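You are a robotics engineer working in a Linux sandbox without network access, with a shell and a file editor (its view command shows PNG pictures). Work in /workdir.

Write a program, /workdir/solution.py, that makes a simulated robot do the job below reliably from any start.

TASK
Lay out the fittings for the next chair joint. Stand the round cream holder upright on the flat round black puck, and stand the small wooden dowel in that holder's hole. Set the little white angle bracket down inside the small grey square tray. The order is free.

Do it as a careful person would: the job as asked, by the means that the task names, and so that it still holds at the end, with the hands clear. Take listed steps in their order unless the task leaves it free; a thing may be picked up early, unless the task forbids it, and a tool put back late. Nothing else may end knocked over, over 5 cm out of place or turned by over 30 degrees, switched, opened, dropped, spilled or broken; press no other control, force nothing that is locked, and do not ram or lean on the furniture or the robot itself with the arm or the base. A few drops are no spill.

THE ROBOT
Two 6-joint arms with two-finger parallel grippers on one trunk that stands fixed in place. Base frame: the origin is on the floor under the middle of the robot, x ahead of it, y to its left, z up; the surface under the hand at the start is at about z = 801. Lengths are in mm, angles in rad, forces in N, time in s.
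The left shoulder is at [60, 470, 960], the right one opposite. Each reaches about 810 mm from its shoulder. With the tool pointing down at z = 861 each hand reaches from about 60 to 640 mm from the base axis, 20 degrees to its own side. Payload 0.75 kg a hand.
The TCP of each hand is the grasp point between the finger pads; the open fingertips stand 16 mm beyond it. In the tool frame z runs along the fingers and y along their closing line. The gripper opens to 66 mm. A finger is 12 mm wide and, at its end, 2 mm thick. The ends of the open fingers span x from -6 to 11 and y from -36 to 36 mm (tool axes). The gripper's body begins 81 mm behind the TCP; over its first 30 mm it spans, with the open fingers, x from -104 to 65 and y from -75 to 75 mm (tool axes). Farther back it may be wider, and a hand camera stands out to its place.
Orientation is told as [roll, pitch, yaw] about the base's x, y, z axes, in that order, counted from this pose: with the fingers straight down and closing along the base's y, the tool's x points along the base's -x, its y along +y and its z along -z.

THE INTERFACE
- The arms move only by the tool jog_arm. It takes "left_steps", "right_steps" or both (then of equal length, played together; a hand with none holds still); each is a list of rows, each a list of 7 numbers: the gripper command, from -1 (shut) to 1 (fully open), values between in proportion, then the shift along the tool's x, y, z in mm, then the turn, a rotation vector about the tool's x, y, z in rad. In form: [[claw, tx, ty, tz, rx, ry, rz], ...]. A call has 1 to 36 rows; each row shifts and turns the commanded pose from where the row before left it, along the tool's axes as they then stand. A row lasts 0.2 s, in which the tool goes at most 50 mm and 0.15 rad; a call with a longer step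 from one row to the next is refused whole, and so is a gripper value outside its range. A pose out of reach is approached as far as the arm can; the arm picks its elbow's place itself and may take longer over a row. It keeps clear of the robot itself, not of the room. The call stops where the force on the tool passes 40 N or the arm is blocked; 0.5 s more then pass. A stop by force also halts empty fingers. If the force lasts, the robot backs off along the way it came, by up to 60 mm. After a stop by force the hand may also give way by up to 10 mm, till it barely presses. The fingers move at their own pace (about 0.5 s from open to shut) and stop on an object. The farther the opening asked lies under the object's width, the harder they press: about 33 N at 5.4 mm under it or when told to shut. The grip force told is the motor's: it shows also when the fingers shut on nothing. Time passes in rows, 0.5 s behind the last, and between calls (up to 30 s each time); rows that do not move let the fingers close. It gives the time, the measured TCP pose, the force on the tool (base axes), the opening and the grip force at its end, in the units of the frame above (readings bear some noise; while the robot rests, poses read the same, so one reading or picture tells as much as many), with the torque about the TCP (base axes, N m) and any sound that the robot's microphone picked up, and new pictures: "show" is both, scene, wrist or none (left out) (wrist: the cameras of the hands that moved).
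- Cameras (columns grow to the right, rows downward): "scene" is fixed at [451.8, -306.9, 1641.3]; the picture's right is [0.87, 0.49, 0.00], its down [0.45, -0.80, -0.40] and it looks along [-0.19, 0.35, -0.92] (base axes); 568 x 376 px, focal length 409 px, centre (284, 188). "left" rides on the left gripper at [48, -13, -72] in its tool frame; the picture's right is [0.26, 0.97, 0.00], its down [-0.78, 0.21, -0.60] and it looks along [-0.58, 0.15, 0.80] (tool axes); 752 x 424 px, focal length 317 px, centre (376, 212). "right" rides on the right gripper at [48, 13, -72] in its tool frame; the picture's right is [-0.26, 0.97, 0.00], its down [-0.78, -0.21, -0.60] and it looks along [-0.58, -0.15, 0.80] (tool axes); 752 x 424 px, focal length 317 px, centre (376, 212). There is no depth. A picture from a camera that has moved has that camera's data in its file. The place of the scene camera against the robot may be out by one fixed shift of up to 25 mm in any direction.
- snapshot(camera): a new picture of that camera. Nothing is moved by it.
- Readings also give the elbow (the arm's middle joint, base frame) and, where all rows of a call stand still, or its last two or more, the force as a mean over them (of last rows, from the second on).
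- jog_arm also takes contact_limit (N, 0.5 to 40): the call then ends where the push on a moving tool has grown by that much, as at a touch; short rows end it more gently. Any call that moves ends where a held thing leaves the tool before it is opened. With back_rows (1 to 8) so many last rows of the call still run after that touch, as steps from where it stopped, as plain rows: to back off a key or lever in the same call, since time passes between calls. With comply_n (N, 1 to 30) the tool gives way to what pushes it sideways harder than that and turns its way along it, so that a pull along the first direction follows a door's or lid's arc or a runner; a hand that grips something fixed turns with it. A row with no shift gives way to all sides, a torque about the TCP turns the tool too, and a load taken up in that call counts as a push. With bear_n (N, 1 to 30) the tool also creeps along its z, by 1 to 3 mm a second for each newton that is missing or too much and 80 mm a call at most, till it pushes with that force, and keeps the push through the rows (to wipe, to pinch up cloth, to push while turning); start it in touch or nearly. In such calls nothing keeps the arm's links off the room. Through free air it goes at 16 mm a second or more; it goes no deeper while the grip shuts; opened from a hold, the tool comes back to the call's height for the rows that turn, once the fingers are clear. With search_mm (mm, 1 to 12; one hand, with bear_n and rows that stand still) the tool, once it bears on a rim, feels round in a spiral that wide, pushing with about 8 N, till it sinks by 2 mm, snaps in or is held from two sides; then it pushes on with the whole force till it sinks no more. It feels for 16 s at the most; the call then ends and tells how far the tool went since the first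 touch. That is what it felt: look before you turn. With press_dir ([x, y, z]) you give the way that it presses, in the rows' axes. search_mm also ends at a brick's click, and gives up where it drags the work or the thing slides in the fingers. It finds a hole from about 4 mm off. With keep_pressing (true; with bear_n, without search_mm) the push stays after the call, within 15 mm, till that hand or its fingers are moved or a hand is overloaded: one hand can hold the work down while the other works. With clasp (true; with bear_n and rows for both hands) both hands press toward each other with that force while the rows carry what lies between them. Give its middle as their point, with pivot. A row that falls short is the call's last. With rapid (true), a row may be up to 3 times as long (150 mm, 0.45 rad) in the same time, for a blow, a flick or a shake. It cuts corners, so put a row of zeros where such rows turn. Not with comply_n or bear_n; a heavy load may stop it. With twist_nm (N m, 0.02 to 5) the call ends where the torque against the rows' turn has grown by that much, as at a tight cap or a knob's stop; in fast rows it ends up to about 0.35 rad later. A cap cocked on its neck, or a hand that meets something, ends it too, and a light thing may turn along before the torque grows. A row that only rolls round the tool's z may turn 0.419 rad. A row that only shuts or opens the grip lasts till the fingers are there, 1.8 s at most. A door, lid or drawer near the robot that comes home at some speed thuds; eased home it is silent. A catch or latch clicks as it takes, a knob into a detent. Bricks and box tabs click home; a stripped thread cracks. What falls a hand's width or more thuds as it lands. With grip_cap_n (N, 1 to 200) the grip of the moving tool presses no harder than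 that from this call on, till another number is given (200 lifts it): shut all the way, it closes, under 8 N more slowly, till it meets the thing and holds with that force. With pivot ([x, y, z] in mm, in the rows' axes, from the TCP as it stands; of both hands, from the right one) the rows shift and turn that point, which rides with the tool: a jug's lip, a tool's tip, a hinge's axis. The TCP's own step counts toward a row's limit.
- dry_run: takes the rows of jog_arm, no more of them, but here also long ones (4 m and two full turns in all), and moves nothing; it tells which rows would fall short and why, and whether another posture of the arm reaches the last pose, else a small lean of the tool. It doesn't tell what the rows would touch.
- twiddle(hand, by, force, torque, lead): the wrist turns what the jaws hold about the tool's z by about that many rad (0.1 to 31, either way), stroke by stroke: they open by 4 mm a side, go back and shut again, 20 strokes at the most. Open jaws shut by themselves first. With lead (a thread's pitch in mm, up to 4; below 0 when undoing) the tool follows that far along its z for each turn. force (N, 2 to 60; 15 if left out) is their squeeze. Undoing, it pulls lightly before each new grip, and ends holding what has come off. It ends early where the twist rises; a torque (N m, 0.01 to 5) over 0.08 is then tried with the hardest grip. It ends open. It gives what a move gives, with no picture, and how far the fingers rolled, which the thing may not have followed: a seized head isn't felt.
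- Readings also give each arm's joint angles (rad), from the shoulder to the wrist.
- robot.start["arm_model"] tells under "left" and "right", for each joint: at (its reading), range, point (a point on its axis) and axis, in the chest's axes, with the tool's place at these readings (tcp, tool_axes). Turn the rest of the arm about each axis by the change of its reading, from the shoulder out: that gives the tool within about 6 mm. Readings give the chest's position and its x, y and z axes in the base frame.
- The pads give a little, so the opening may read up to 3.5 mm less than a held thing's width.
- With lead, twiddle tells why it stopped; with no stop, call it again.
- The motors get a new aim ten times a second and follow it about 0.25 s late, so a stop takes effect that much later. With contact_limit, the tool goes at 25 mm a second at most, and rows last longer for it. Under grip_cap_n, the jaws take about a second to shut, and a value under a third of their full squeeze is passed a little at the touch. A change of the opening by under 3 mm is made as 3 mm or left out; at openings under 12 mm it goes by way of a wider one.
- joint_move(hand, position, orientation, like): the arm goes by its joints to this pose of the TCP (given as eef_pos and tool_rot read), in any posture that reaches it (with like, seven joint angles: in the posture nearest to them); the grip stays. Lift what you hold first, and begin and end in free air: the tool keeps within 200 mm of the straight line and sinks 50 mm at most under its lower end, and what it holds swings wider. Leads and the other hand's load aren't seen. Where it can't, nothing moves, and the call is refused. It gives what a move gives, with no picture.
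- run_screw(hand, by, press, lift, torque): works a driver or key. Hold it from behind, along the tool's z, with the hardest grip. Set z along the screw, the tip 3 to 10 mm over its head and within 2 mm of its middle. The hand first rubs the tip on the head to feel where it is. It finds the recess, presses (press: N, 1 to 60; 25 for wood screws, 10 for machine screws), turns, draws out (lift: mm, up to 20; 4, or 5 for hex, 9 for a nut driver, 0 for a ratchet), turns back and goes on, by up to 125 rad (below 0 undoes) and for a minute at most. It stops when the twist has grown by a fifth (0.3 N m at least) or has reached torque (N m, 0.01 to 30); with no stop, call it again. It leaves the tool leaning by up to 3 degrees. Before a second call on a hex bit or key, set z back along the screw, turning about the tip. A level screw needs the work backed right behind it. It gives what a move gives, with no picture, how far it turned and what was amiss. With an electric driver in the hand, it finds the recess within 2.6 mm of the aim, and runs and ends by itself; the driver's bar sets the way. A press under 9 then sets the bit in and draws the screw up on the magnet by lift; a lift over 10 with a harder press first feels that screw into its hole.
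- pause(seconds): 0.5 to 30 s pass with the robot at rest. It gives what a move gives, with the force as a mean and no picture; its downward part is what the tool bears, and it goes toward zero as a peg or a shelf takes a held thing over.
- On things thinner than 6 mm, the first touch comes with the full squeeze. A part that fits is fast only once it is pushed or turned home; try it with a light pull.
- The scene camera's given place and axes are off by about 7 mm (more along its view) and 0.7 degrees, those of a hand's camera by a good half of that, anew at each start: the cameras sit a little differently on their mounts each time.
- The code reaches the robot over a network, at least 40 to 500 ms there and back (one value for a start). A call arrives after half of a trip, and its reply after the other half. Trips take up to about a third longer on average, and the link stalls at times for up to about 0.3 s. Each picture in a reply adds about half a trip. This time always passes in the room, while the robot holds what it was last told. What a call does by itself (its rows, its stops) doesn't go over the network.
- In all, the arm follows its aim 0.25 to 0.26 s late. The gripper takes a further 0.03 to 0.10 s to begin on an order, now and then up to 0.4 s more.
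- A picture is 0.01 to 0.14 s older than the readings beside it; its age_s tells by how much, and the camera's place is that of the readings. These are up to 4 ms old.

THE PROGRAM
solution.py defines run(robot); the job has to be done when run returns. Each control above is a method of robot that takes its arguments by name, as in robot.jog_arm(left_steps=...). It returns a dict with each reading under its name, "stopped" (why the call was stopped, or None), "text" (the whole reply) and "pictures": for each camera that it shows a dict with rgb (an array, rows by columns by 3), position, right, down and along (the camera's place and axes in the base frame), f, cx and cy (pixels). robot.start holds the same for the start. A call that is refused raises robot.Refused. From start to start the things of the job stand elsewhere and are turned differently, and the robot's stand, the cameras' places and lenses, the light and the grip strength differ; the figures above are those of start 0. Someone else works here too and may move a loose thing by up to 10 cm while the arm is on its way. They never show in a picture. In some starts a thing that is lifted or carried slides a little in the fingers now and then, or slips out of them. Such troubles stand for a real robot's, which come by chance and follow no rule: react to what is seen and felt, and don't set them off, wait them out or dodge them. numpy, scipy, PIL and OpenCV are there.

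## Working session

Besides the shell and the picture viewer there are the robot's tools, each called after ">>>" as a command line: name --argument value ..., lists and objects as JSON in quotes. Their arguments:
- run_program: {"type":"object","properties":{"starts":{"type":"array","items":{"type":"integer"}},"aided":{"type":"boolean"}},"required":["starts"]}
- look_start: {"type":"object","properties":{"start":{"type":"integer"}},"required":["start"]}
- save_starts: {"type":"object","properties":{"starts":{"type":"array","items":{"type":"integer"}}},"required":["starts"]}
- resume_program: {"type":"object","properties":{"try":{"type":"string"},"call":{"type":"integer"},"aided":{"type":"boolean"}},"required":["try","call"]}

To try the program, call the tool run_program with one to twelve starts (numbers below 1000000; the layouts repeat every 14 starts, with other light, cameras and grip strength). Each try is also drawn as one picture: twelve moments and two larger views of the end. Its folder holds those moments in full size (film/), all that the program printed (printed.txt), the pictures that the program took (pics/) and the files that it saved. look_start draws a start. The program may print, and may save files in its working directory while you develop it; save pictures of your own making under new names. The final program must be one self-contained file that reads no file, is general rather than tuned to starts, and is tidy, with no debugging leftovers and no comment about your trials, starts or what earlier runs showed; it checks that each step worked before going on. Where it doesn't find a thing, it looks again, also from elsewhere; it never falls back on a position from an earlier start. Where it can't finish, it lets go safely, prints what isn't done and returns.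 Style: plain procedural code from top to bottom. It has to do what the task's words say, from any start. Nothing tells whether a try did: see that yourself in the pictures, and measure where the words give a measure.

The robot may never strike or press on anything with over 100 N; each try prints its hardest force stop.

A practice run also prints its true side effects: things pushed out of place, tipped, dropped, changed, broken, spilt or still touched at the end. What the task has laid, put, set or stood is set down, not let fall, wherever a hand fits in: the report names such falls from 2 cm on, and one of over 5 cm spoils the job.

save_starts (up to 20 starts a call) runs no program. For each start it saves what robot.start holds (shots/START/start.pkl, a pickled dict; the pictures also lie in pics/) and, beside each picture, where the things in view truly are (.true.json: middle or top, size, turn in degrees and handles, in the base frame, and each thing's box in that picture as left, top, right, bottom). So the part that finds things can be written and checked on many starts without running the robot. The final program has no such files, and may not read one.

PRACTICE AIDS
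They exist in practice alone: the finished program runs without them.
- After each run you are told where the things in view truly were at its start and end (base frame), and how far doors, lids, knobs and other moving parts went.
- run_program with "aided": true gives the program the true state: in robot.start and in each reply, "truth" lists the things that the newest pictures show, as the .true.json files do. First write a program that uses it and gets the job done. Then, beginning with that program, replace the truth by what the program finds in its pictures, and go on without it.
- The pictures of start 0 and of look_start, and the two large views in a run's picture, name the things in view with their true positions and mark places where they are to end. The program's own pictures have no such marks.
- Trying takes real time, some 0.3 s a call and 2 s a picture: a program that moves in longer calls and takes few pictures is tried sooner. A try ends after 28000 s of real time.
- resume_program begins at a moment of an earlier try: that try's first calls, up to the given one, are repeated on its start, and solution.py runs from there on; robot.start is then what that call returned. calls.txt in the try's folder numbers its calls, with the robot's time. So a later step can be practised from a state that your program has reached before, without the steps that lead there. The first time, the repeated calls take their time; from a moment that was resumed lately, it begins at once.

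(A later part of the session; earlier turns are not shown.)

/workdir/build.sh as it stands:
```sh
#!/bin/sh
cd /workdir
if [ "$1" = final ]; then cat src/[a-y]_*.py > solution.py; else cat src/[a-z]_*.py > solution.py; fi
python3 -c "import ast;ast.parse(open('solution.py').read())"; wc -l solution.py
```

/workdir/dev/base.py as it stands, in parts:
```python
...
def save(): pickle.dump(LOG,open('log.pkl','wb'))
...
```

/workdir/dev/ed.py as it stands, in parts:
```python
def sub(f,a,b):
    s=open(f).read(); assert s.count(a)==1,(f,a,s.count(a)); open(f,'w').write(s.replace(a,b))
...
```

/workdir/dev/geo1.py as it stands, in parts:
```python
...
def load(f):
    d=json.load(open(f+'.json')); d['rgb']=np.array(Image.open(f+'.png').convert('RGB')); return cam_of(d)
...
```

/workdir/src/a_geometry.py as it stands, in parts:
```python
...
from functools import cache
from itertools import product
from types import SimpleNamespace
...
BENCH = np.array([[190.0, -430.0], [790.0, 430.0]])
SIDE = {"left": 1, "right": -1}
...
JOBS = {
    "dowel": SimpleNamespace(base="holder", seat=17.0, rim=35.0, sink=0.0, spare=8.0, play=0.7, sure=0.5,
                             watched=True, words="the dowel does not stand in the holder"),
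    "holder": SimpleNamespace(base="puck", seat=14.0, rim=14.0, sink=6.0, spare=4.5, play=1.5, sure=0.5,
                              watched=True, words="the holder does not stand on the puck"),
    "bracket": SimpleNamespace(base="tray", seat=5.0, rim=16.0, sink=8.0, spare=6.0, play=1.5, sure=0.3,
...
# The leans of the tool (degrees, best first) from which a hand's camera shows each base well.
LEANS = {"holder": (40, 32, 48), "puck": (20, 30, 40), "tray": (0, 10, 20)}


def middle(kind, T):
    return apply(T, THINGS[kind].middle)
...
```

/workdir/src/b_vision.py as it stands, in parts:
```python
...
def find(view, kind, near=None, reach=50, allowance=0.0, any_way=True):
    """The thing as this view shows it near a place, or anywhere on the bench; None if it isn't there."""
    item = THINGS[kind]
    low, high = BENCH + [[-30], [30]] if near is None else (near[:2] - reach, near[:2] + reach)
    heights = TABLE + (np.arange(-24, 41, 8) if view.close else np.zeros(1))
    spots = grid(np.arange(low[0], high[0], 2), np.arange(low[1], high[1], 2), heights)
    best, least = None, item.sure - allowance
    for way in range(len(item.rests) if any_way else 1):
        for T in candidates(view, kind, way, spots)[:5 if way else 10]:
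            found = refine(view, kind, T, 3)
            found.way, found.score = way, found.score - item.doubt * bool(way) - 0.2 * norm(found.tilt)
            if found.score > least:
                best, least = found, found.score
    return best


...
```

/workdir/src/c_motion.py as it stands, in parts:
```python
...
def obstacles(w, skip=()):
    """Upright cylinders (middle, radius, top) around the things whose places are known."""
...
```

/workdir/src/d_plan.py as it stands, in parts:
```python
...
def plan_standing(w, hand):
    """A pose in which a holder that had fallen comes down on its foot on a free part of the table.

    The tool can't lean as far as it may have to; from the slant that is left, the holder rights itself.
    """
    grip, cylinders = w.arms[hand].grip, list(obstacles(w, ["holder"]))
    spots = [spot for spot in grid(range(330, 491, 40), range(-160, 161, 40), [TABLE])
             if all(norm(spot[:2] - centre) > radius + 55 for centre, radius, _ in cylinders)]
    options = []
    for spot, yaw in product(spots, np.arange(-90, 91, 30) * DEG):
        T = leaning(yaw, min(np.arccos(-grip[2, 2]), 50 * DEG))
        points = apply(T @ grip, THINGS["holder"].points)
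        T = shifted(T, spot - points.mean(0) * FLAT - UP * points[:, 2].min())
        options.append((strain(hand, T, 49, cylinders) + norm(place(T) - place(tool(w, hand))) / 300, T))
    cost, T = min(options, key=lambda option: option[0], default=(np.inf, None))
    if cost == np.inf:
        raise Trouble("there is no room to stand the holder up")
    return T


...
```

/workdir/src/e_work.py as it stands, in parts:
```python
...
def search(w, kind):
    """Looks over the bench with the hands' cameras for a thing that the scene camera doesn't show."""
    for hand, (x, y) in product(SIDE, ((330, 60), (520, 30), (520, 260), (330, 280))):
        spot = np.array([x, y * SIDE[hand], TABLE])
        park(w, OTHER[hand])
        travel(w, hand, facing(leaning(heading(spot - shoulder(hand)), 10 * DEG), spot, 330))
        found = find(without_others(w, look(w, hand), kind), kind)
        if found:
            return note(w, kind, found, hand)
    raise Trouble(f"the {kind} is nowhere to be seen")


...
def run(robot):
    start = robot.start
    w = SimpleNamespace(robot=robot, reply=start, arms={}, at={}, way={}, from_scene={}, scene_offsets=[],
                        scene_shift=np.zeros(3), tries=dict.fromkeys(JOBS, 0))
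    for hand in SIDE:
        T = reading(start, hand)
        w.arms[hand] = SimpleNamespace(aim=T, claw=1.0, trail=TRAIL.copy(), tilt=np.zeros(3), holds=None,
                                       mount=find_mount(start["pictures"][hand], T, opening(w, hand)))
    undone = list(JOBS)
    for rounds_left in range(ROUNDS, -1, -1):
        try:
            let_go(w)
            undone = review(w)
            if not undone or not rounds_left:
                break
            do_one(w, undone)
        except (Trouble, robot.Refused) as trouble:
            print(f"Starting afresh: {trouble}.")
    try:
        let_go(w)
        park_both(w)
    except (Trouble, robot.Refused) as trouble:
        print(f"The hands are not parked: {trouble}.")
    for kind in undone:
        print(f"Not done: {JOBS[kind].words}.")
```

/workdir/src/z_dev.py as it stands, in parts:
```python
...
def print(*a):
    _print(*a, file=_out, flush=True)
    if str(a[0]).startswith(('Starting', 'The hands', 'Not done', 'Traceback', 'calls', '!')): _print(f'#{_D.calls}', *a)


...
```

```bash
cd /workdir && cat src/c_motion.py
```

```text
# ---------------------------------------------------------------- moving

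UPPER_ARM, FOREARM, HAND = 305.9, 300.0, 200.0
SPAN = 600.0
# Usable ranges of waist (counted inward), shoulder, elbow and the three wrist joints: short of the
# fixtures beside the bench, of the stops, of the stretched arm and of the straight wrist.
LOW = np.array([0.3, -1.4, 0.30, -2.9, 0.25, -2.9])
HIGH = np.array([2.0, 1.35, 2.7, 2.9, 2.1, 2.9])
# How far friction makes each joint trail its command, turning forward and backward.
TRAIL = np.array([[2, 10, 6, 4, 4, 4], [-2, -25, -6, -4, -4, -4]]) / 1000
TRAIL_SPREAD = np.array([6, 25, 20, 10, 15, 8]) / 1000


def shoulder(hand):
    return np.array([60.0, 470.0 * SIDE[hand], 960.0])


def joints(hand, T):
    wrist = place(T) - HAND * T[:3, 2] - shoulder(hand)
    span = norm(wrist)
    elbow = np.arccos(np.clip((span ** 2 - UPPER_ARM ** 2 - FOREARM ** 2) / (2 * UPPER_ARM * FOREARM), -1, 1))
    upper = np.arccos(wrist[2] / span) - np.arctan2(FOREARM * np.sin(elbow), UPPER_ARM + FOREARM * np.cos(elbow))
    W = (about_z(heading(wrist)) @ about_y(upper + elbow)).T[:3, :3] @ T[:3, :3]
    return np.array([heading(wrist), upper, elbow, heading(W[:, 2]),
                     np.arccos(np.clip(W[2, 2], -1, 1)), np.arctan2(W[2, 1], -W[2, 0])])


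def elbow_pose(hand, q):
    return pose(shift=shoulder(hand)) @ about_z(q[0]) @ about_y(q[1]) @ pose(shift=UP * UPPER_ARM) @ about_y(q[2])


def forward(hand, q):
    return elbow_pose(hand, q) @ pose((0, 0, q[3]), UP * FOREARM) @ about_y(q[4]) @ pose((0, 0, q[5]), UP * HAND)


def arm_points(hand, T, width):
    """Points spread over the forearm and the hand, with the tool at T."""
    forearm = grid((-30, 30), (-30, 30), np.linspace(0, FOREARM, 11))
    return np.vstack([apply(elbow_pose(hand, joints(hand, T)), forearm), apply(T, np.vstack(hand_points(width)))])


def within_reach(hand, T):
    """The pose, drawn toward the shoulder if the arm is too short for it."""
    wrist = place(T) - HAND * T[:3, 2] - shoulder(hand)
    return shifted(T, -wrist * FLAT * max(1 - np.sqrt(max(SPAN ** 2 - wrist[2] ** 2, 0)) / norm(wrist[:2]), 0))


def reading(reply, hand):
    T = pose(shift=reply[hand + "_eef_pos"])
    T[:3, :3] = Rotation.from_euler("xyz", reply[hand + "_tool_rot"]).as_matrix() * (-1, 1, -1)
    return T


def tool(w, hand):
    """The tool's pose as read, with the tilt that its camera has found the reading to miss."""
    T = reading(w.reply, hand)
    return turned(T, w.arms[hand].tilt, place(T))


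def opening(w, hand):
    return w.reply[hand + "_grip_width"]


def send(w, hand, rows):
    """Plays the rows. Gives False if they were cut short because a stretched arm took its friction for a force."""
    for first in range(0, len(rows), 36):
        steps = [[w.arms[hand].claw, *map(float, row)] for row in rows[first:first + 36]]
        w.reply = w.robot.jog_arm(**{hand + "_steps": steps})
        if w.reply["stopped"]:
            named = OTHER[hand] if OTHER[hand] in w.reply["stopped"] else hand
            for halted in (hand, named):
                w.arms[halted].aim = reading(w.reply, halted)
            if "force" not in w.reply["stopped"] or joints(named, reading(w.reply, named))[2] > 1.0:
                raise Trouble(w.reply["stopped"])
            return False
    return True


def rows_along(w, hand, path):
    """Rows that command each joint ahead of the path by as much as it trails, and the way each turns last."""
    arm = w.arms[hand]
    here = joints(hand, reading(w.reply, hand))
    lead = np.clip(joints(hand, arm.aim) - here, arm.trail[1], arm.trail[0])
    sense, rows = np.zeros(6), []
    for T in path:
        q = joints(hand, within_reach(hand, turned(T, -arm.tilt, place(T))))
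        moving = abs(q - here) > 0.0007
        sense, here = np.where(moving, np.sign(q - here), sense), np.where(moving, q, here)
        lead = np.select([sense > 0, sense < 0], arm.trail, lead)
        aim = forward(hand, q + lead)
        gap = inv(arm.aim) @ aim
        for left in range(1 + int(max(norm(place(gap)) / 45, norm(turn_of(gap)) / 0.14)), 0, -1):
            step = between(np.eye(4), inv(arm.aim) @ aim, 1 / left)
            rows.append(np.r_[place(step), turn_of(step)])
            arm.aim = arm.aim @ step
    return rows + [np.zeros(6)], sense


def follow(w, hand, path):
    """Leads the tool along the poses, and learns from where it ends how far the joints trail."""
    arm = w.arms[hand]
    for _ in range(3):
        rows, sense = rows_along(w, hand, path)
        if send(w, hand, rows):
            break
        path = path[np.argmin([norm(place(T) - place(tool(w, hand))) for T in path]):]
    else:
        raise Trouble(f"the {hand} arm keeps being stopped")
    q = joints(hand, reading(w.reply, hand))
    # More trail than friction accounts for means that the robot's command is not the one kept here.
    trail = np.clip(joints(hand, arm.aim) - q, TRAIL[1] - 1.3 * TRAIL_SPREAD, TRAIL[0] + 1.3 * TRAIL_SPREAD)
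    arm.aim = forward(hand, q + trail)
    arm.trail += 0.5 * (trail - arm.trail) * [sense > 0, sense < 0]
    arm.trail = np.sort(np.clip(arm.trail, TRAIL - TRAIL_SPREAD, TRAIL + TRAIL_SPREAD), 0)[::-1]


def eased(rows):
    count = int(rows) + 1
    return (1 - np.cos(np.pi * np.arange(1, count + 1) / count)) / 2


def line(A, B, pace):
    step = inv(A) @ B
    return [between(A, B, s) for s in eased(max(norm(place(step)) / pace, norm(turn_of(step)) / 0.06))]


def move(w, hand, T, within=2.5, pace=8.0):
    """Moves straight to the pose, and corrects if the reading is not that near it."""
    for _ in range(3):
        follow(w, hand, line(tool(w, hand), T, pace))
        if norm((place(T) - place(tool(w, hand))) * (1, 1, 0.7)) < within:
            break


def command(w, hand, aim):
    step, w.arms[hand].aim = inv(w.arms[hand].aim) @ aim, aim
    send(w, hand, [np.r_[place(step), turn_of(step)]])


def lower(w, hand, goal, play=2.0):
    """Sinks to the pose in small steps, or until something bears the tool. Gives the height that is left.

    It waits a little whenever it is out of line by more than the play. The arm is soft, so that it
    presses with a few newtons at most.
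    """
    arm = w.arms[hand]
    follow(w, hand, [shifted(tool(w, hand), -UP)])
    heights, forces, waited = [], [], 0
    for _ in range(120):
        T = tool(w, hand)
        miss = place(goal) - place(T)
        forces.append(w.reply[hand + "_contact_force"][2])
        if not waited:
            heights.append(-miss[2])
        stalled = len(heights) > 4 and heights[-5] - heights[-1] < 2
        if miss[2] > -0.8 or stalled or forces[-1] > max(np.percentile(forces, 60), 5) + 5:
            break
        waited = waited + 1 if norm(miss[:2]) > play and waited < 4 else 0
        step = np.clip(0.8 * miss, -3, 3) * FLAT - UP * (0 if waited else 2)
        command(w, hand, turned(shifted(arm.aim, step), 0.3 * turn_of(goal @ inv(T)), place(arm.aim)))
    return -miss[2]


def slack_aim(w, hand):
    """The command at which no joint pulls either way."""
    return forward(hand, joints(hand, reading(w.reply, hand)) + w.arms[hand].trail.mean(0))


def set_opening(w, hand, width):
    w.arms[hand].claw = float(np.clip(2 * width / OPEN - 1, -1, 1))
    if not any(send(w, hand, [np.zeros(6)]) for _ in range(3)):
        raise Trouble(f"the {hand} fingers keep being stopped")


def obstacles(w, skip=()):
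    """Upright cylinders (middle, radius, top) around the things whose places are known."""
    for kind, T in w.at.items():
        if kind not in skip:
            points, centre = apply(T, THINGS[kind].points), middle(kind, T)
            top = points[:, 2].max() + (20 if kind == "holder" and "dowel" not in w.at else 0)
            yield centre[:2], norm((points - centre)[:, :2], axis=1).max(), top


def ground_under(points, cylinders, margin):
    """The height of what lies under each point: the table, a thing, the robot's stand or the fixtures."""
    ground = np.where(on_bench(points), TABLE, np.where(points[:, 0] < BENCH[0, 0], TABLE + 45, TABLE + 170))
    for centre, radius, top in cylinders:
        ground = np.where(norm(points[:, :2] - centre, axis=1) < radius + margin, np.maximum(ground, top), ground)
    return ground


def route(w, hand, goal, waist=0, wrist=0, rise=0):
    """Poses that lead to the goal by turning the joints evenly, just high enough to clear everything.

    For a detour, the waist or the wrist turns early (above 0) or late (below 0), or the path rises midway.
    """
    arm, start = w.arms[hand], tool(w, hand)
    a, b = joints(hand, start), joints(hand, goal)
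    shares = eased((1 + 0.2 * abs(waist)) * max(norm(place(goal) - place(start)) / 18, abs(b - a).max() / 0.08, 2))
    path = [forward(hand, a + (s + s * (1 - s) * np.array([waist, 0, 0, wrist, wrist, wrist])) * (b - a)) for s in shares]
    points = np.vstack(hand_points(round(opening(w, hand))))
    if arm.holds:
        points = np.vstack([points, apply(arm.grip, THINGS[arm.holds].points[::3])])
    cylinders = list(obstacles(w, [arm.holds]))
    # Anywhere on the way a thing may stand that was not there at the last look.
    unseen = TABLE + (JOBS[arm.holds].rim if arm.holds else 60)
    height = 20 + max(T[2, 3] + np.max(np.maximum(ground_under(P, cylinders, 25), unseen) - P[:, 2])
                      for T in [start] + path for P in [apply(T, points)])
    first, last = max(start[2, 3], height), max(goal[2, 3], height)
    return [shifted(T, UP * (first + s * (last - first) + 4 * s * (1 - s) * rise - T[2, 3]))
            for s, T in zip([0, *shares], [start] + path)]


def crowding(w, hand, path):
    """How near a path comes to the other arm and to the fixtures beside the bench."""
    other = cKDTree(arm_points(OTHER[hand], tool(w, OTHER[hand]), round(opening(w, OTHER[hand]))))
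    gaps = [min(other.query(points)[0].min(), BENCH[1, 1] + 60 - abs(points[points[:, 0] > 180, 1]).max(initial=0))
            for T in path for points in [arm_points(hand, T, round(opening(w, hand)))]]
    return np.mean(np.exp(-np.array(gaps) / 15))


def travel(w, hand, goal):
    """Goes to a pose in free air, by the route that leaves the most room."""
    w.arms[hand].tilt = np.zeros(3)
    path = route(w, hand, goal)
    if crowding(w, hand, path) > 0.002 and not w.arms[hand].holds:
        detours = [route(w, hand, goal, *detour) for detour in product(range(-2, 3), (-1, 0, 1), (0, 90))]
        path = min(detours, key=lambda detour: crowding(w, hand, detour))
    if path[0][2, 3] > tool(w, hand)[2, 3] + 3:
        move(w, hand, path[0], within=6)
    follow(w, hand, path[1:])
    move(w, hand, goal, within=4)


def parked(hand):
    return shifted(leaning(-90 * DEG * SIDE[hand], 0), (50, 250 * SIDE[hand], 1020))


def park(w, hand):
    """Takes an empty hand out of the way and out of the scene camera's sight."""
    if norm(place(parked(hand)) - place(tool(w, hand))) > 30:
        travel(w, hand, parked(hand))


def park_both(w):
    for hand in sorted(SIDE, key=lambda hand: joints(hand, tool(w, hand))[2]):
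        park(w, hand)
```

```bash
cd /workdir && sed -n 118,262p src/e_work.py
```

```text
    score, shift = match(view, "dowel", THINGS["dowel"].parts, shifted(holder, UP * 14),
                         grid(across, across, range(-2, 23)), 1.2, least=0.25)
    return score > 0.6 and shift[2] < 6


def holder_on_puck(w, view):
    """Whether the puck shows under the holder and is centred on it; notes its place if it shows."""
    view = covered(view, THINGS["holder"].parts, w.at["holder"], 2)
    view.maps = {"puck": 0.45 * view.maps["puck"]}
    under, across = shifted(w.at["holder"], UP * -14), np.arange(-20, 20.1, 0.8)
    score, shift = match(view, "puck", [lathe((23, 0), (23, 14))], under, grid(across, across, [0]), 1.0, least=0.3)
    if score > 0.6:
        forget(w, "puck")
        w.at["puck"] = shifted(under, shift)
    return score > 0.6 and norm(shift) < 5.5


def bracket_in_tray(w, view):
    tray = w.at["tray"]
    found = find(covered(view, THINGS["tray"].parts, tray, 1), "bracket", place(tray), 24, allowance=0.25)
    if not found:
        return False
    lens, centre = place(view.T), middle("bracket", found.T)
    height = tray[2, 3] + JOBS["bracket"].seat + middle("bracket", THINGS["bracket"].rests[found.way])[2]
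    centre = lens + (centre - lens) * (height - lens[2]) / (centre[2] - lens[2])
    return np.all(abs(apply(inv(tray), centre)[:2]) < (8, 10))


def review(w):
    """Looks at the work as it stands, and lists the things that are not yet in their places."""
    survey(w)
    view = inspect(w, "holder")
    stands = not fallen(w, "holder")
    done = {"dowel": stands and dowel_in_holder(w, view), "holder": stands and holder_on_puck(w, view)}
    if done["dowel"] or not stands:
        forget(w, "dowel")
    done["bracket"] = w.tries["bracket"] and bracket_in_tray(w, inspect(w, "tray"))
    return [kind for kind in JOBS if not done[kind]]


# ---------------------------------------------------------------- taking and setting down

def approach(w, kind):
    """Brings a hand to where it sees the thing and can go straight in to grip it."""
    hand = None
    for _ in range(5):
        plan = plan_pick(w, kind, hand)
        if plan.hand == hand:
            away = inv(plan.look) @ tool(w, hand)
            if norm(turn_of(away)) < 14 * DEG and norm(place(away)) < 60:
                return plan
        hand = plan.hand
        park(w, OTHER[hand])
        travel(w, hand, plan.look)
        if not spot(w, hand, without_others(w, look(w, hand), kind), kind):
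            search(w, kind)
            hand = None
    raise Trouble(f"the {kind}'s pose stays unclear")


def check_held(w, hand):
    arm = w.arms[hand]
    if abs(opening(w, hand) - arm.width + 1) > (1.7 if arm.width < 5 else 4):
        raise Trouble(f"the {arm.holds} is not in the fingers")


def pick(w, kind):
    """Takes a thing, correcting by the hand's camera on the way in. Gives the hand that holds it."""
    plan = approach(w, kind)
    hand, arm = plan.hand, w.arms[plan.hand]
    grip, w.at[kind] = inv(plan.T) @ plan.D, plan.D
    flat = kind == "dowel"
    for distance, height in ((55, 0), (6, 10)):
        move(w, hand, shifted(backed_off(w.at[kind] @ inv(grip), distance), UP * height), pace=5)
        set_opening(w, hand, plan.wide)
        found = refine(look(w, hand), kind, w.at[kind], 9, least=0.5, tilt=1.5)
        if found.score < THINGS[kind].sure - 0.15:
            raise Trouble(f"the {kind} has moved")
        w.at[kind] = level(w, hand, found.T, found.tilt * (not flat))
    # The dowel is so low that the fingertips have to feel for the table.
    if lower(w, hand, shifted(w.at[kind] @ inv(grip), -UP * 6 * flat)) > 4 + 6 * flat:
        raise Trouble(f"the fingers don't get down to the {kind}")
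    command(w, hand, slack_aim(w, hand))
    set_opening(w, hand, plan.width + 7)
    set_opening(w, hand, 0)
    arm.holds, arm.grip, arm.width, arm.taken = kind, grip, plan.width, tool(w, hand)
    check_held(w, hand)
    move(w, hand, shifted(tool(w, hand), UP * 22), within=6, pace=4)
    check_held(w, hand)
    return hand


def held_unknown(w, hand):
    """The held thing's pose: it can slide and turn between the pads, but hardly across them."""
    T = tool(w, hand)
    return unknown(T @ w.arms[hand].grip, apply(T, PAD), (2.5, 0.4, 2.5), (0.7, 4, 0.7), T)


def watch(w, hand, kind, link):
    """Measures the held thing and its base in the hand's own picture and in that of the other hand, if it watches;
    link is the watching camera's pose against the base. Gives the link anew, and whether all was seen."""
    arm, job = w.arms[hand], JOBS[kind]
    own, *others = hand_views(w, hand, OTHER[hand]) if job.watched else hand_views(w, hand)
    check_held(w, hand)
    T, B = tool(w, hand), w.at[job.base]
    held = held_unknown(w, hand)
    base = unknown(B, place(B), 4, (1, 1, 3))
    camera = unknown(B @ link, place(B), 8, 1.5)
    for reach in (17, 6, 1.5):
        of_held, of_base = [], []
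        sides = [(covered(altered(view, T=camera.T), fingers(opening(w, hand)), T), camera) for view in others]
        for view, moves in [(own, None)] + sides:
            # The dowel's outline is lost in front of the holder, which is much the same colour.
            clear = covered(view, THINGS[job.base].parts, base.T) if kind == "dowel" else view
            of_held.append(sighting(clear, kind, held, reach, 0.35, moves))
            behind = covered(view, THINGS[kind].parts, held.T, 4)
            of_base.append(sighting(behind, job.base, base, reach, 0.25 if moves else 0.2, moves))
        fit(of_held + of_base, [held, base, camera])
    if of_base[-1].score < 0.5:
        raise Trouble(f"the {job.base} has moved")
    if max(seen.score for seen in of_held) < job.sure:
        raise Trouble(f"the {kind} has shifted in the fingers")
    arm.grip = inv(T) @ held.T
    w.at[job.base] = level(w, hand, base.T, base.change[3:] * FLAT)
    return inv(base.T) @ camera.T, min(seen.score for seen in of_held + of_base) > job.sure - 0.05


def come_beside(w, hand, kind):
    """Carries the held thing to beside its base and finds that base, wherever it stands by then."""
    base = JOBS[kind].base
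    for _ in range(4):
        plan, expected = plan_put(w, hand, kind), place(w.at[base])
        travel(w, hand, plan.aside)
        check_held(w, hand)
        view, held = look(w, hand), held_unknown(w, hand)
        fit([sighting(view, kind, held, 9, 0.4)], [held])
        w.arms[hand].grip = inv(tool(w, hand)) @ held.T
        if spot(w, hand, covered(view, THINGS[kind].parts, held.T), base, any_way=False):
            if norm((place(w.at[base]) - expected)[:2]) < 25:
                return plan
        else:
            found = find(look(w, "scene"), base, expected, 140, any_way=False)
            if not found:
                break
            note(w, base, found)
```

```bash
cd /workdir && ls runs | tail -40; cat dev/show.sh; cat dev/ed.py; cat dev/ld.py; grep -n "search" runs/019_start42/dev.txt | head -30
```

```text
017_start28
017_start29
017_start30
017_start31
018_start32
018_start33
018_start34
018_start35
018_start36
018_start37
019_start38
019_start39
019_start40
019_start42
019_start45
019_start47
020_start41
020_start43
020_start44
020_start46
020_start48
020_start49
021_start100
021_start101
021_start102
021_start103
021_start104
021_start105
021_start106
021_start107
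021_start108
021_start109
021_start110
021_start111
022_start44
023_start46
024_start43
025_start46
026_start49
027_start48
#!/bin/sh
grep -v "^   #[0-9]* t=.*[0-9]  [a-z_<]*$" /workdir/runs/$1*/dev.txt | grep -v "^> \(dowel_in\|holder_on\|bracket_in\|release\|review\|come_b\|post_w\|inspect\)\|scene .*survey\|^< pick" | cut -c1-${2:-210}
def sub(f,a,b):
    s=open(f).read(); assert s.count(a)==1,(f,a,s.count(a)); open(f,'w').write(s.replace(a,b))
def cut(f,a,b,new):
    s=open(f).read(); i=s.index(a); j=s.index(b,i) if b else len(s); open(f,'w').write(s[:i]+new+s[j:])
a,b,c,d,e,z=('/workdir/src/'+n for n in 'a_geometry.py b_vision.py c_motion.py d_plan.py e_work.py z_dev.py'.split())
import glob,pickle,json,time,sys
from PIL import Image, ImageDraw
for f in sorted(glob.glob('/workdir/src/[a-y]_*.py')): exec(compile(open(f).read(),f,'exec'))
np.set_printoptions(linewidth=200,suppress=True,precision=2)
NAMES={'dowel holder 1':'holder','locating puck':'puck','wooden dowel':'dowel','seat bracket':'bracket','bracket tray':'tray'}
def rd(r,h):
    T=pose(shift=r[h+'_eef_pos']); T[:3,:3]=Rotation.from_euler('xyz',r[h+'_tool_rot']).as_matrix()@np.diag([-1.,1,-1]); return T
def overlay(rgb,view,items,sc=1,gain=1,mask=False):
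    im=cv2.resize(np.clip(rgb*float(gain),0,255).astype(np.uint8),None,fx=sc,fy=sc,interpolation=cv2.INTER_CUBIC)
    if mask:
        m=cv2.resize(view.free,None,fx=sc,fy=sc,interpolation=cv2.INTER_NEAREST)<.5; im[m]=im[m]*[.8,.8,1]+[0,0,0]; e=cv2.Canny(m.astype(np.uint8)*255,50,100)>0; im[e]=(0,120,255)
    for parts,T,col in items:
        P,N=outline(view,parts,T,200)
        for u in (project(view,P)+.5)*sc:
            if 0<=u[0]<im.shape[1] and 0<=u[1]<im.shape[0]: im[int(u[1]),int(u[0])]=col
    return im
def sheet(ims,cols,out='/workdir/m.png'):
    h=max(i.shape[0] for i in ims);w=max(i.shape[1] for i in ims); W=np.zeros((h*(-(-len(ims)//cols)),w*cols,3),np.uint8)
    for k,i in enumerate(ims): W[k//cols*h:k//cols*h+i.shape[0],k%cols*w:k%cols*w+i.shape[1]]=i
    Image.fromarray(W).save(out)
def label(im,t): cv2.putText(im,t,(3,12),0,.42,(0,255,0),1); return im
def truth_of(s,cam='scene'): return {NAMES[t['name']]:t for t in json.load(open(f'/workdir/shots/{s}/pics/000_{cam}.true.json'))['things'] if t['name'] in NAMES}
def rundir(n): return glob.glob(f'/workdir/runs/{int(n):03d}_*')[0] if str(n).isdigit() else '/workdir/runs/'+n
def entries(n):
    L=pickle.load(open(rundir(n)+'/log.pkl','rb'))
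    for c in ('scene','left','right'):
        fs=sorted(glob.glob(rundir(n)+f'/pics/*_{c}.png'),key=lambda f:int(f.split('/')[-1].split('_')[0]))[1:]
        for e,f in zip([e for e in L if e['cam']==c],fs): e['file']=f
    return [e for e in L if 'file' in e]
def view_of(n,e):
    rgb=np.array(Image.open(e['file']).convert('RGB'))
    p=dict(rgb=rgb,f=e['f'],cx=e['centre'][0]+.5,cy=e['centre'][1]+.5)
    v=make_view(p,e['T'],e['tool'],e['opening']); v.rgb=rgb; return v
def entry(n,call,cam=None): return [e for e in entries(n) if e['call']==call and cam in(None,e['cam'])][0]
def crop(im,view,point,sc,size=400):
    u=((project(view,np.array(point,float))+.5)*sc).astype(int).clip(0,[im.shape[1],im.shape[0]]); h=size//2
    return np.pad(im,((h,h),(h,h),(0,0)))[u[1]:u[1]+size,u[0]:u[0]+size].copy()
def heat(m): return cv2.applyColorMap(np.clip(m*64+64,0,255).astype(np.uint8),cv2.COLORMAP_TURBO)[...,::-1]
14:> search holder
15:   #6 t=19 l 15 p [ 265.8  158.2 1018.2] F [-8.2  9.8 -4. ] w 66.0  travel<search<inspect
16:   #7 t=20 l  2 p [ 266.6  158.5 1017.1] F [-6.8 12.1 -5.3] w 66.0  move<travel<search
17:  find #8 left holder 0.6s 0.89 way 0 [325.5  62.  819.4] tilt [-0.6 -1.5 -0. ] true [322.  64. 819.] err [ 3.5 -2.   0.4] search<inspect<review
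239:> search tray
242:   #206 t=434 r 27 p [  50.5 -251.8 1025.6] F [-0.3 11.6  3.4] w 66.0  travel<park<search
244:   #208 t=439 l 15 p [ 264.5  158.  1015.8] F [-8.3 10.8 -4.1] w 66.0  travel<search<inspect
245:   #209 t=440 l  2 p [ 265.1  157.3 1019.1] F [ 3.3 -5.  -3.7] w 66.0  move<travel<search
246:  find #210 left tray 5.0s 0.91 way 0 [ 456.2 -252.7  810.8] tilt [-0.3 -0.4  0. ] true [ 441. -238.  809.] err [ 15.2 -14.7   1.8] search<inspect<do_job
252:> search bracket
253:   #216 t=469 r 31 p [  51.9 -250.3 1024.2] F [ 0.4 12.2  2.9] w 66.0  travel<park<search
255:   #218 t=474 l 15 p [ 264.4  158.8 1015. ] F [-8.  11.4 -4.5] w 66.0  travel<search<do_job
256:   #219 t=476 l  2 p [ 265.6  157.7 1015.8] F [-5.2  9.7 -3.2] w 66.0  move<travel<search
257:  find #220 left holder 0.1s 0.84 way 0 [513.5 -78.  849.5] tilt [ 0.1 -0.8 -0. ] true [523. -93. 833.] err [-9.5 15.  16.5] without_others<search<do_job
258:  find #220 left tray 0.6s 0.91 way 0 [ 452.2 -246.   816.3] tilt [-0.  -0.2  0. ] true [ 441. -238.  809.] err [11.2 -8.   7.3] without_others<search<do_job
259:  find #220 left bracket 7.1s 0.95 way 0 [ 367.  -250.1  819.8] tilt [-0.5 -0.7  0. ] true [ 362. -256.  812.] err [5.  5.9 7.8] search<do_job
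322:> search tray
325:   #286 t=604 r 27 p [  50.1 -253.6 1022.9] F [-0.9 10.5  2.8] w 65.9  travel<park<search
327:   #288 t=609 l 15 p [ 266.   155.6 1016.8] F [-8.  10.8 -4.6] w 66.0  travel<search<inspect
328:   #289 t=610 l  2 p [ 266.7  156.4 1014.6] F [  8.9 -12.    4.6] w 66.0  move<travel<search
329:  find #290 left tray 5.1s 0.79 way 0 [ 453.2 -246.5  815.7] tilt [0. 0. 0.] true [ 441. -238.  809.] err [12.2 -8.5  6.7] search<inspect<review
```

```bash
cd /workdir && sed -n 1,16p runs/019_start42/dev.txt | cut -c1-220; ls runs/019_start42/pics | head; grep -l "> search" runs/0[12]*/dev.txt
```

```text
  fit #0 fingers 0.99 | [-0.  -1.1  2.4][-0.  -0.   0.1] find_mount
  fit #0 fingers 0.94 | [ 1.   1.6 -2.6][-0.2  0.1  0.3] find_mount
> review
   #1 t=5 l 20 p [  51.3  251.9 1021.6] F [ -1.6 -12.2   4.4] w 66.0  travel<park<park_both
   #2 t=6 l  2 p [  50.5  251.4 1019.1] F [ 0.7  9.  -6.5] w 66.0  move<travel<park
   #3 t=11 r 20 p [  49.  -251.  1021.4] F [-0.1 11.9  3.2] w 66.0  travel<park<park_both
   #4 t=12 r  2 p [  49.6 -250.9 1020.4] F [-1.2 -4.9  2.9] w 66.0  move<travel<park
  find #5 scene holder 0.0s NONE survey<review
  find #5 scene dowel 0.3s 0.97 way 0 [393.1 145.6 805. ] tilt [ 0.  0. -0.] true [380. 150. 805.] err [13.1 -4.4 -0. ] survey<review
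  find #5 scene tray 0.1s NONE survey<review
  find #5 scene bracket 0.5s 0.88 way 0 [358.6  87.3 812. ] tilt [-0.  0. -0.] true [ 362. -256.  812.] err [ -3.4 343.3  -0. ] survey<review
  find #5 scene puck 1.3s 0.97 way 0 [529.  -90.4 808. ] tilt [-0.  0. -0.] true [520. -93. 808.] err [9.  2.6 0. ] survey<review
> inspect holder
> search holder
   #6 t=19 l 15 p [ 265.8  158.2 1018.2] F [-8.2  9.8 -4. ] w 66.0  travel<search<inspect
   #7 t=20 l  2 p [ 266.6  158.5 1017.1] F [-6.8 12.1 -5.3] w 66.0  move<travel<search
000_left.json
000_left.png
000_right.json
000_right.png
000_scene.json
000_scene.png
007_scene.json
007_scene.png
011_left.json
011_left.png
runs/015_start13/dev.txt
runs/019_start42/dev.txt
runs/020_start43/dev.txt
runs/020_start44/dev.txt
runs/020_start46/dev.txt
runs/020_start48/dev.txt
runs/020_start49/dev.txt
runs/024_start43/dev.txt
runs/025_start46/dev.txt
runs/026_start49/dev.txt
```

```bash
cd /workdir && python3 -c "
from PIL import Image
a=Image.open('runs/019_start42/pics/007_scene.png').convert('RGB').resize((1136,752),Image.BICUBIC); a.save('m.png')"
```

```text
(no output)
```

View /workdir/m.png

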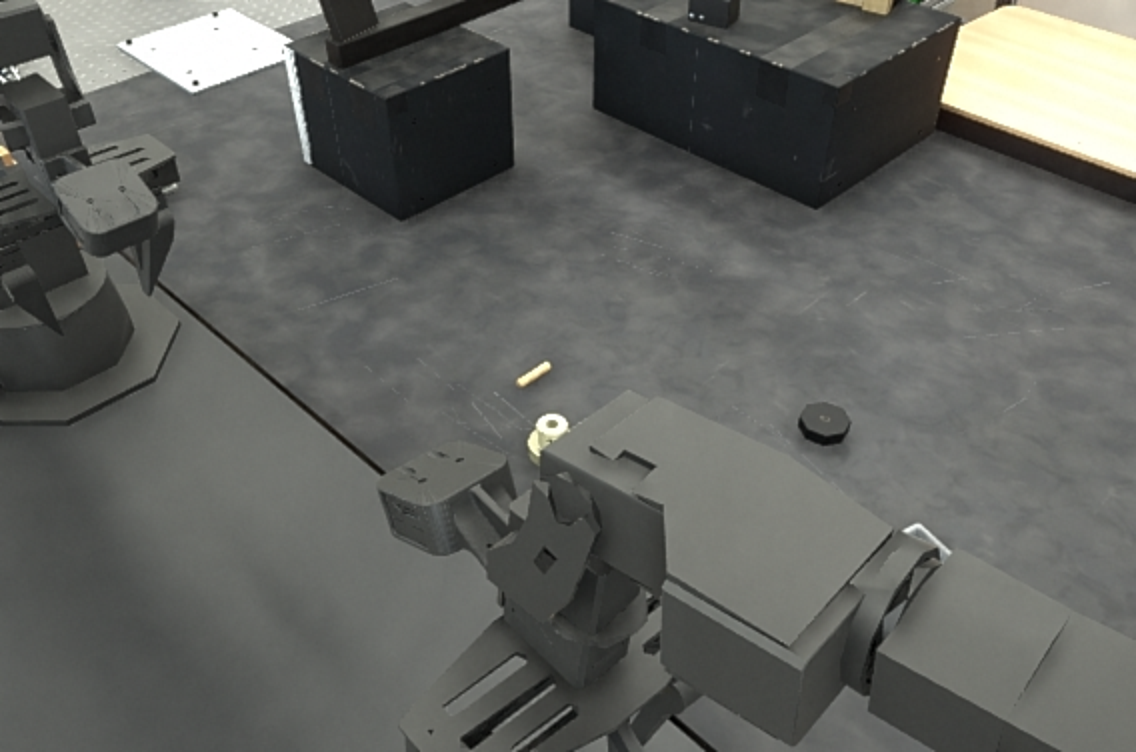

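```bash
cd /workdir && python3 - <<'E'
import json,glob,numpy as np
np.set_printoptions(precision=2,suppress=True,linewidth=200)
fs=sorted(glob.glob('shots/*/pics/000_scene.json'),key=lambda f:int(f.split('/')[1]))+sorted(glob.glob('runs/021*/pics/000_scene.json'))
for f in fs:
    j=json.load(open(f)); print(f.split('/')[1],np.array(j['position']),np.array(j['along']),np.array(j['right']),j.get('f'))
E
```

```text
0 [ 451.8 -306.9 1641.3] [-0.19  0.35 -0.92] [0.87 0.49 0.  ] 409.0
1 [ 602.6 -106.  1649.7] [-0.33  0.14 -0.93] [0.39 0.92 0.  ] 431.1
2 [ 577.7  -78.  1656.9] [-0.33  0.   -0.94] [0.01 1.   0.  ] 493.5
3 [ 684.8 -303.  1995. ] [-0.31  0.26 -0.92] [0.65 0.76 0.  ] 516.5
4 [ 338.7 -127.  1672.8] [ 0.01  0.17 -0.99] [ 1.   -0.08  0.  ] 516.5
5 [ 507.6  195.  1665.8] [-0.21 -0.23 -0.95] [-0.74  0.67  0.  ] 498.1
6 [ 479.3   88.9 1668.1] [-0.25 -0.15 -0.96] [-0.51  0.86  0.  ] 516.5
7 [ 453.8 -220.8 1612.3] [-0.12  0.34 -0.93] [0.94 0.34 0.  ] 490.0
8 [ 451.1 -111.9 1718.8] [-0.1   0.17 -0.98] [0.85 0.52 0.  ] 429.0
9 [ 408.5 -191.  1675.6] [-0.07  0.27 -0.96] [0.97 0.25 0.  ] 516.5
10 [  82.3 -121.8 1692. ] [ 0.34  0.17 -0.92] [ 0.43 -0.9   0.  ] 396.5
11 [ 397.     2.9 1698.6] [-0.17 -0.02 -0.99] [-0.15  0.99  0.  ] 407.0
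12 [ 710.5 -116.5 2012.1] [-0.31  0.14 -0.94] [0.42 0.91 0.  ] 516.5
13 [ 412.1  -56.6 1660.1] [-0.14  0.16 -0.98] [0.76 0.65 0.  ] 516.5
14 [ 473.9  -88.7 1683.7] [-0.24  0.12 -0.96] [0.45 0.89 0.  ] 410.7
15 [ 126.5   -9.  1647.9] [ 0.36  0.03 -0.93] [ 0.09 -1.    0.  ] 445.6
16 [ 386.6   38.2 1681.7] [-0.1  -0.08 -0.99] [-0.63  0.78  0.  ] 516.5
17 [ 639.    47.9 1673.1] [-0.38 -0.05 -0.92] [-0.12  0.99  0.  ] 380.5
18 [ 462.5   19.  1674. ] [-0.13 -0.03 -0.99] [-0.22  0.98  0.  ] 440.1
19 [ 448.5  -24.2 1704.9] [-0.15  0.09 -0.98] [0.54 0.84 0.  ] 465.2
20 [ 520.3  -79.1 1665. ] [-0.25  0.08 -0.96] [0.32 0.95 0.  ] 516.5
21 [ 442.    95.1 1644.5] [-0.22 -0.11 -0.97] [-0.46  0.89  0.  ] 492.2
22 [ 459.8  -19.3 1720.3] [-0.14 -0.   -0.99] [-0.02  1.    0.  ] 443.4
23 [ 355.  -252.3 1661.7] [-0.02  0.33 -0.94] [1.   0.05 0.  ] 516.5
24 [ 633.4  -18.8 1692.3] [-0.35 -0.03 -0.94] [-0.09  1.    0.  ] 367.7
25 [ -35.5   59.7 2000.4] [ 0.31 -0.09 -0.95] [-0.29 -0.96  0.  ] 516.5
26 [ 248.1 -146.5 2058.6] [ 0.1   0.17 -0.98] [ 0.86 -0.51  0.  ] 516.5
27 [ 291.8   47.4 1670.6] [ 0.05 -0.03 -1.  ] [-0.49 -0.87  0.  ] 470.5
28 [ 475.9 -157.9 1679. ] [-0.25  0.17 -0.95] [0.56 0.83 0.  ] 409.8
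29 [ 331.1   42.4 1687.9] [-0.03 -0.06 -1.  ] [-0.91  0.41  0.  ] 516.5
30 [ 327.   199.  2004.1] [ 0.01 -0.23 -0.97] [-1.   -0.06  0.  ] 516.5
31 [ 576.1 -173.7 1684. ] [-0.31  0.21 -0.93] [0.57 0.82 0.  ] 385.4
32 [ 535.9  -43.6 1663. ] [-0.24  0.12 -0.96] [0.45 0.89 0.  ] 430.9
33 [ 139.9  126.4 1654.4] [ 0.29 -0.15 -0.95] [-0.47 -0.88  0.  ] 432.3
34 [ 699.4  -87.1 1975.6] [-0.35  0.07 -0.94] [0.2  0.98 0.  ] 516.5
35 [ 370.3 -182.3 1629. ] [-0.05  0.26 -0.96] [0.98 0.21 0.  ] 516.5
36 [ 417.1  250.8 1663.7] [-0.11 -0.39 -0.92] [-0.96  0.27  0.  ] 516.5
37 [ 464.7 -246.5 1653.2] [-0.14  0.36 -0.92] [0.93 0.36 0.  ] 498.8
38 [ 417.6  -68.5 1742.8] [-0.1   0.01 -0.99] [0.07 1.   0.  ] 351.6
39 [   8.3  -29.2 1648.8] [ 0.4   0.02 -0.92] [ 0.06 -1.    0.  ] 420.5
40 [ 546.2   29.2 1703. ] [-0.26  0.02 -0.97] [0.09 1.   0.  ] 378.6
41 [ 107.8  147.1 1624.4] [ 0.33 -0.2  -0.92] [-0.52 -0.85  0.  ] 470.6
42 [-110.3 -399.8 1455.6] [ 0.53  0.53 -0.66] [ 0.7  -0.71  0.  ] 516.5
43 [ 366.8  175.1 1667.8] [-0.01 -0.22 -0.98] [-1.    0.04  0.  ] 516.5
44 [ 610.7 -218.4 1631.8] [-0.39  0.2  -0.9 ] [0.46 0.89 0.  ] 495.4
45 [ 252.7   25.1 1726.5] [ 0.11 -0.04 -0.99] [-0.32 -0.95  0.  ] 348.5
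46 [ 544.1  121.3 1661.2] [-0.25 -0.16 -0.96] [-0.53  0.85  0.  ] 516.5
47 [  14.6  150.8 1981.5] [ 0.32 -0.13 -0.94] [-0.38 -0.93  0.  ] 516.5
48 [ 653.6 -132.7 1987.2] [-0.28  0.1  -0.95] [0.33 0.94 0.  ] 516.5
49 [ 494.6 -247.6 1965.2] [-0.18  0.23 -0.95] [0.79 0.62 0.  ] 516.5
50 [ 542.8  152.3 1679.6] [-0.3  -0.23 -0.92] [-0.6  0.8  0. ] 514.2
51 [ 539.3  -62.6 1662. ] [-0.3   0.1  -0.95] [0.3  0.95 0.  ] 411.9
52 [ 479.  -391.6 2041.8] [-0.09  0.31 -0.95] [0.96 0.3  0.  ] 516.5
53 [ 573.1   11.6 1651.9] [-0.38 -0.05 -0.92] [-0.12  0.99  0.  ] 404.9
54 [ 628.9  -78.8 1671.8] [-0.34  0.14 -0.93] [0.39 0.92 0.  ] 376.2
55 [ 281.5  130.9 1662.8] [ 0.05 -0.12 -0.99] [-0.91 -0.41  0.  ] 516.5
56 [ 552.1 -209.8 1642.9] [-0.34  0.23 -0.91] [0.56 0.83 0.  ] 402.0
57 [ 725.2 -148.5 1974.8] [-0.34  0.11 -0.93] [0.31 0.95 0.  ] 516.5
58 [ 472.7  -48.3 1682.1] [-0.18 -0.06 -0.98] [-0.31  0.95  0.  ] 516.5
59 [ 287.1  -74.2 1727.5] [ 0.04  0.08 -1.  ] [ 0.9  -0.44  0.  ] 516.5
021_start100 [ 352.4 -194.3 1692.2] [-0.01  0.18 -0.98] [1.   0.06 0.  ] 458.1
021_start101 [ 255.1 -131.4 1718. ] [ 0.08  0.17 -0.98] [ 0.9  -0.43  0.  ] 516.5
021_start102 [ 411.9 -106.9 1675.7] [-0.04  0.15 -0.99] [0.97 0.26 0.  ] 498.4
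021_start103 [ 619.8 -118.2 1652.3] [-0.34  0.22 -0.91] [0.54 0.84 0.  ] 461.1
021_start104 [ 449.5  155.7 1659.5] [-0.19 -0.2  -0.96] [-0.72  0.69  0.  ] 516.5
021_start105 [ 546.2   57.  1633.8] [-0.31 -0.07 -0.95] [-0.23  0.97  0.  ] 491.3
021_start106 [ 377.2  233.5 1672.1] [-0.04 -0.38 -0.93] [-0.99  0.11  0.  ] 516.5
021_start107 [ 515.4   -7.  1675. ] [-0.26 -0.01 -0.97] [-0.04  1.    0.  ] 437.0
021_start108 [ 406.9   27.8 1737. ] [-0.08 -0.06 -0.99] [-0.62  0.78  0.  ] 375.4
021_start109 [ 461.6 -275.8 1652.5] [-0.21  0.35 -0.91] [0.86 0.52 0.  ] 503.2
021_start110 [ 593.1   96.5 1684.6] [-0.32 -0.1  -0.94] [-0.29  0.96  0.  ] 425.7
021_start111 [ 489.2   11.9 1654.8] [-0.21  0.09 -0.97] [0.4  0.92 0.  ] 506.5
```

```bash
cd /workdir && python3 - <<'E'
import json,glob,numpy as np,re
np.set_printoptions(precision=0,suppress=True,linewidth=200)
N={'dowel holder 1':'holder','locating puck':'puck','wooden dowel':'dowel','seat bracket':'bracket','bracket tray':'tray'}
P={k:[] for k in N.values()}
for s in range(60):
    seen={}
    for f in glob.glob(f'shots/{s}/pics/000_*.true.json'):
        for t in json.load(open(f))['things']:
            if t['name'] in N: seen[N[t['name']]]=t['centre']
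    for k,c in seen.items(): P[k].append(c)
for k,p in P.items():
    p=np.array(p); print(k,len(p),p.min(0),p.max(0))
E
grep -h "find.*dowel.*search" runs/02[056]*/dev.txt | cut -c1-200 | head -30
```

```text
holder 60 [279. -82. 819.] [494. 120. 819.]
puck 60 [514. -93. 808.] [632.  83. 808.]
dowel 60 [380. 100. 805.] [430. 200. 805.]
bracket 60 [ 224. -310.  812.] [504. -75. 812.]
tray 60 [ 360. -259.  809.] [492. -18. 809.]
  find #271 left dowel 1.4s NONE search<do_job
  find #274 left dowel 1.4s NONE search<do_job
  find #277 left dowel 0.5s NONE search<do_job
  find #280 left dowel 1.8s NONE search<do_job
  find #285 right dowel 0.9s NONE search<do_job
  find #288 right dowel 0.3s NONE search<do_job
  find #291 right dowel 0.3s NONE search<do_job
  find #294 right dowel 0.8s NONE search<do_job
  find #308 left dowel 2.0s NONE search<do_job
  find #311 left dowel 1.6s NONE search<do_job
  find #314 left dowel 0.5s NONE search<do_job
  find #317 left dowel 2.5s 0.86 way 0 [630.7 -89.9 780.7] tilt [ 4.9  2.7 -0. ] true [539.  -7. 841.] err [ 91.7 -82.9 -60.3] search<do_job
  find #484 left dowel 1.4s NONE search<do_job
  find #487 left dowel 1.0s NONE search<do_job
  find #490 left dowel 0.3s NONE search<do_job
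  find #493 left dowel 1.8s 0.90 way 0 [542.4  -1.1 836.2] tilt [ 0.2  0.3 -0. ] true [539.  -7. 841.] err [ 3.4  5.9 -4.8] search<do_job
  find #509 left dowel 1.9s NONE search<do_job
  find #512 left dowel 1.3s NONE search<do_job
  find #515 left dowel 0.5s NONE search<do_job
  find #518 left dowel 2.5s 0.88 way 0 [631.  -87.5 781. ] tilt [1.7 0.8 0. ] true [539.  -7. 841.] err [ 92.  -80.5 -60. ] search<do_job
  find #534 left dowel 1.9s NONE search<do_job
  find #537 left dowel 1.5s NONE search<do_job
  find #540 left dowel 0.3s NONE search<do_job
  find #543 left dowel 1.8s NONE search<do_job
  find #548 right dowel 1.1s NONE search<do_job
  find #551 right dowel 0.3s NONE search<do_job
  find #554 right dowel 0.5s NONE search<do_job
  find #557 right dowel 0.5s NONE search<do_job
  find #712 left dowel 1.8s NONE search<do_job
  find #715 left dowel 1.7s NONE search<do_job
```

```bash
cd /workdir/dev && python3 - <<'E'
from ed import *
sub(a,"from itertools import product","from itertools import cycle, islice, product")
sub(b,'''    low, high = BENCH + [[-30], [30]] if near is None else (near[:2] - reach, near[:2] + reach)
''','''    # From close by, the labels on the edge of the robot's stand look like things.
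    low, high = BENCH + [[15 if view.close else -30], [30]] if near is None else (near[:2] - reach, near[:2] + reach)
''')
sub(e,'''    for hand, (x, y) in product(SIDE, ((330, 60), (520, 30), (520, 260), (330, 280))):
''','''    for hand, (x, y) in islice(w.lookouts, len(LOOKOUTS)):
''')
sub(e,'''scene_shift=np.zeros(3), tries=dict.fromkeys(JOBS, 0))''','''scene_shift=np.zeros(3), tries=dict.fromkeys(JOBS, 0), lookouts=cycle(LOOKOUTS))''')
sub(a,'''LEANS = {"holder": (40, 32, 48), "puck": (20, 30, 40), "tray": (0, 10, 20)}
''','''LEANS = {"holder": (40, 32, 48), "puck": (20, 30, 40), "tray": (0, 10, 20)}
# The places (ahead, and to its own side) that each hand looks at in turn when a thing is missing.
LOOKOUTS = list(product(SIDE, ((520, 30), (330, 60), (330, 280), (520, 260))))
''')
sub(d,'''    grip, cylinders = w.arms[hand].grip, list(obstacles(w, ["holder"]))
''','''    grip, cylinders = w.arms[hand].grip, list(obstacles(w))
''')
sub(d,'''    The tool can't lean as far as it may have to; from the slant that is left, the holder rights itself.
''','''    The tool can't lean as far as it may have to; from the slant that is left, the holder rights itself.
    The place where it lay is not free, as the dowel may have slid out there.
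''')
E
cd .. && ./build.sh && grep -h -A12 "> search" runs/015_start13/dev.txt | grep "find\|search" | cut -c1-200 | head
```

```text
1455 solution.py
> search dowel
   #219 t=330 r 27 p [ 235.8 -424.3 1098.1] F [10.3  2.4  6.4] w 66.0  travel<park<search
   #223 t=339 l 17 p [ 265.6  158.1 1017.1] F [-6.4 12.2 -4.7] w 66.0  travel<search
   #224 t=340 l  2 p [ 264.   156.8 1017.9] F [-6.5  7.9 -5.6] w 66.0  move<travel<search
  find #225 left dowel 0.9s 1.00 way 0 [187.1 -82.2 808.3] tilt [-1.8  0.1 -0. ] true [495. -26. 835.] err [-307.9  -56.2  -26.7] search
```

>>> resume_program --try "020_start46" --call 141 --aided true

```text
start 46: the program ran to its end; ended at 960 s after 264 calls; force stops 0; side effects: none; picture: runs/028_start46/film.png
truly, at the start (base frame, mm): dowel holder 1 middle [390.0, 73.0, 819.0], turned 82.0 degrees; locating puck middle [586.0, 1.0, 808.0], turned -32.0 degrees; wooden dowel middle [430.0, 150.0, 805.0], turned -90.0 degrees; hole of dowel holder 1 top [390.0, 73.0, 815.0], turned 82.0 degrees; seat bracket middle [504.0, -198.0, 812.0], turned -146.0 degrees; bracket nest top [439.0, -18.0, 806.0], turned -62.0 degrees; bracket tray middle [439.0, -18.0, 809.0], turned -62.0 degrees; taped riser block middle [602.0, 562.0, 881.0], turned -90.0 degrees
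truly, at the end (base frame, mm): dowel holder 1 middle [535.0, -42.0, 833.0], turned -127.0 degrees; locating puck middle [534.0, -41.0, 808.0], turned -29.0 degrees; hole of dowel holder 1 top [535.0, -42.0, 829.0], turned -127.0 degrees; seat bracket middle [439.0, -18.0, 817.0], turned -61.0 degrees; bracket nest top [438.0, -14.0, 806.0], turned -62.0 degrees
#85 Starting afresh: no grip brings the dowel to the holder.
#98 Starting afresh: no grip brings the dowel to the holder.
#116 Starting afresh: no grip brings the dowel to the holder.
#263 Not done: the dowel does not stand in the holder.
#263 calls 263 cpu 110
```

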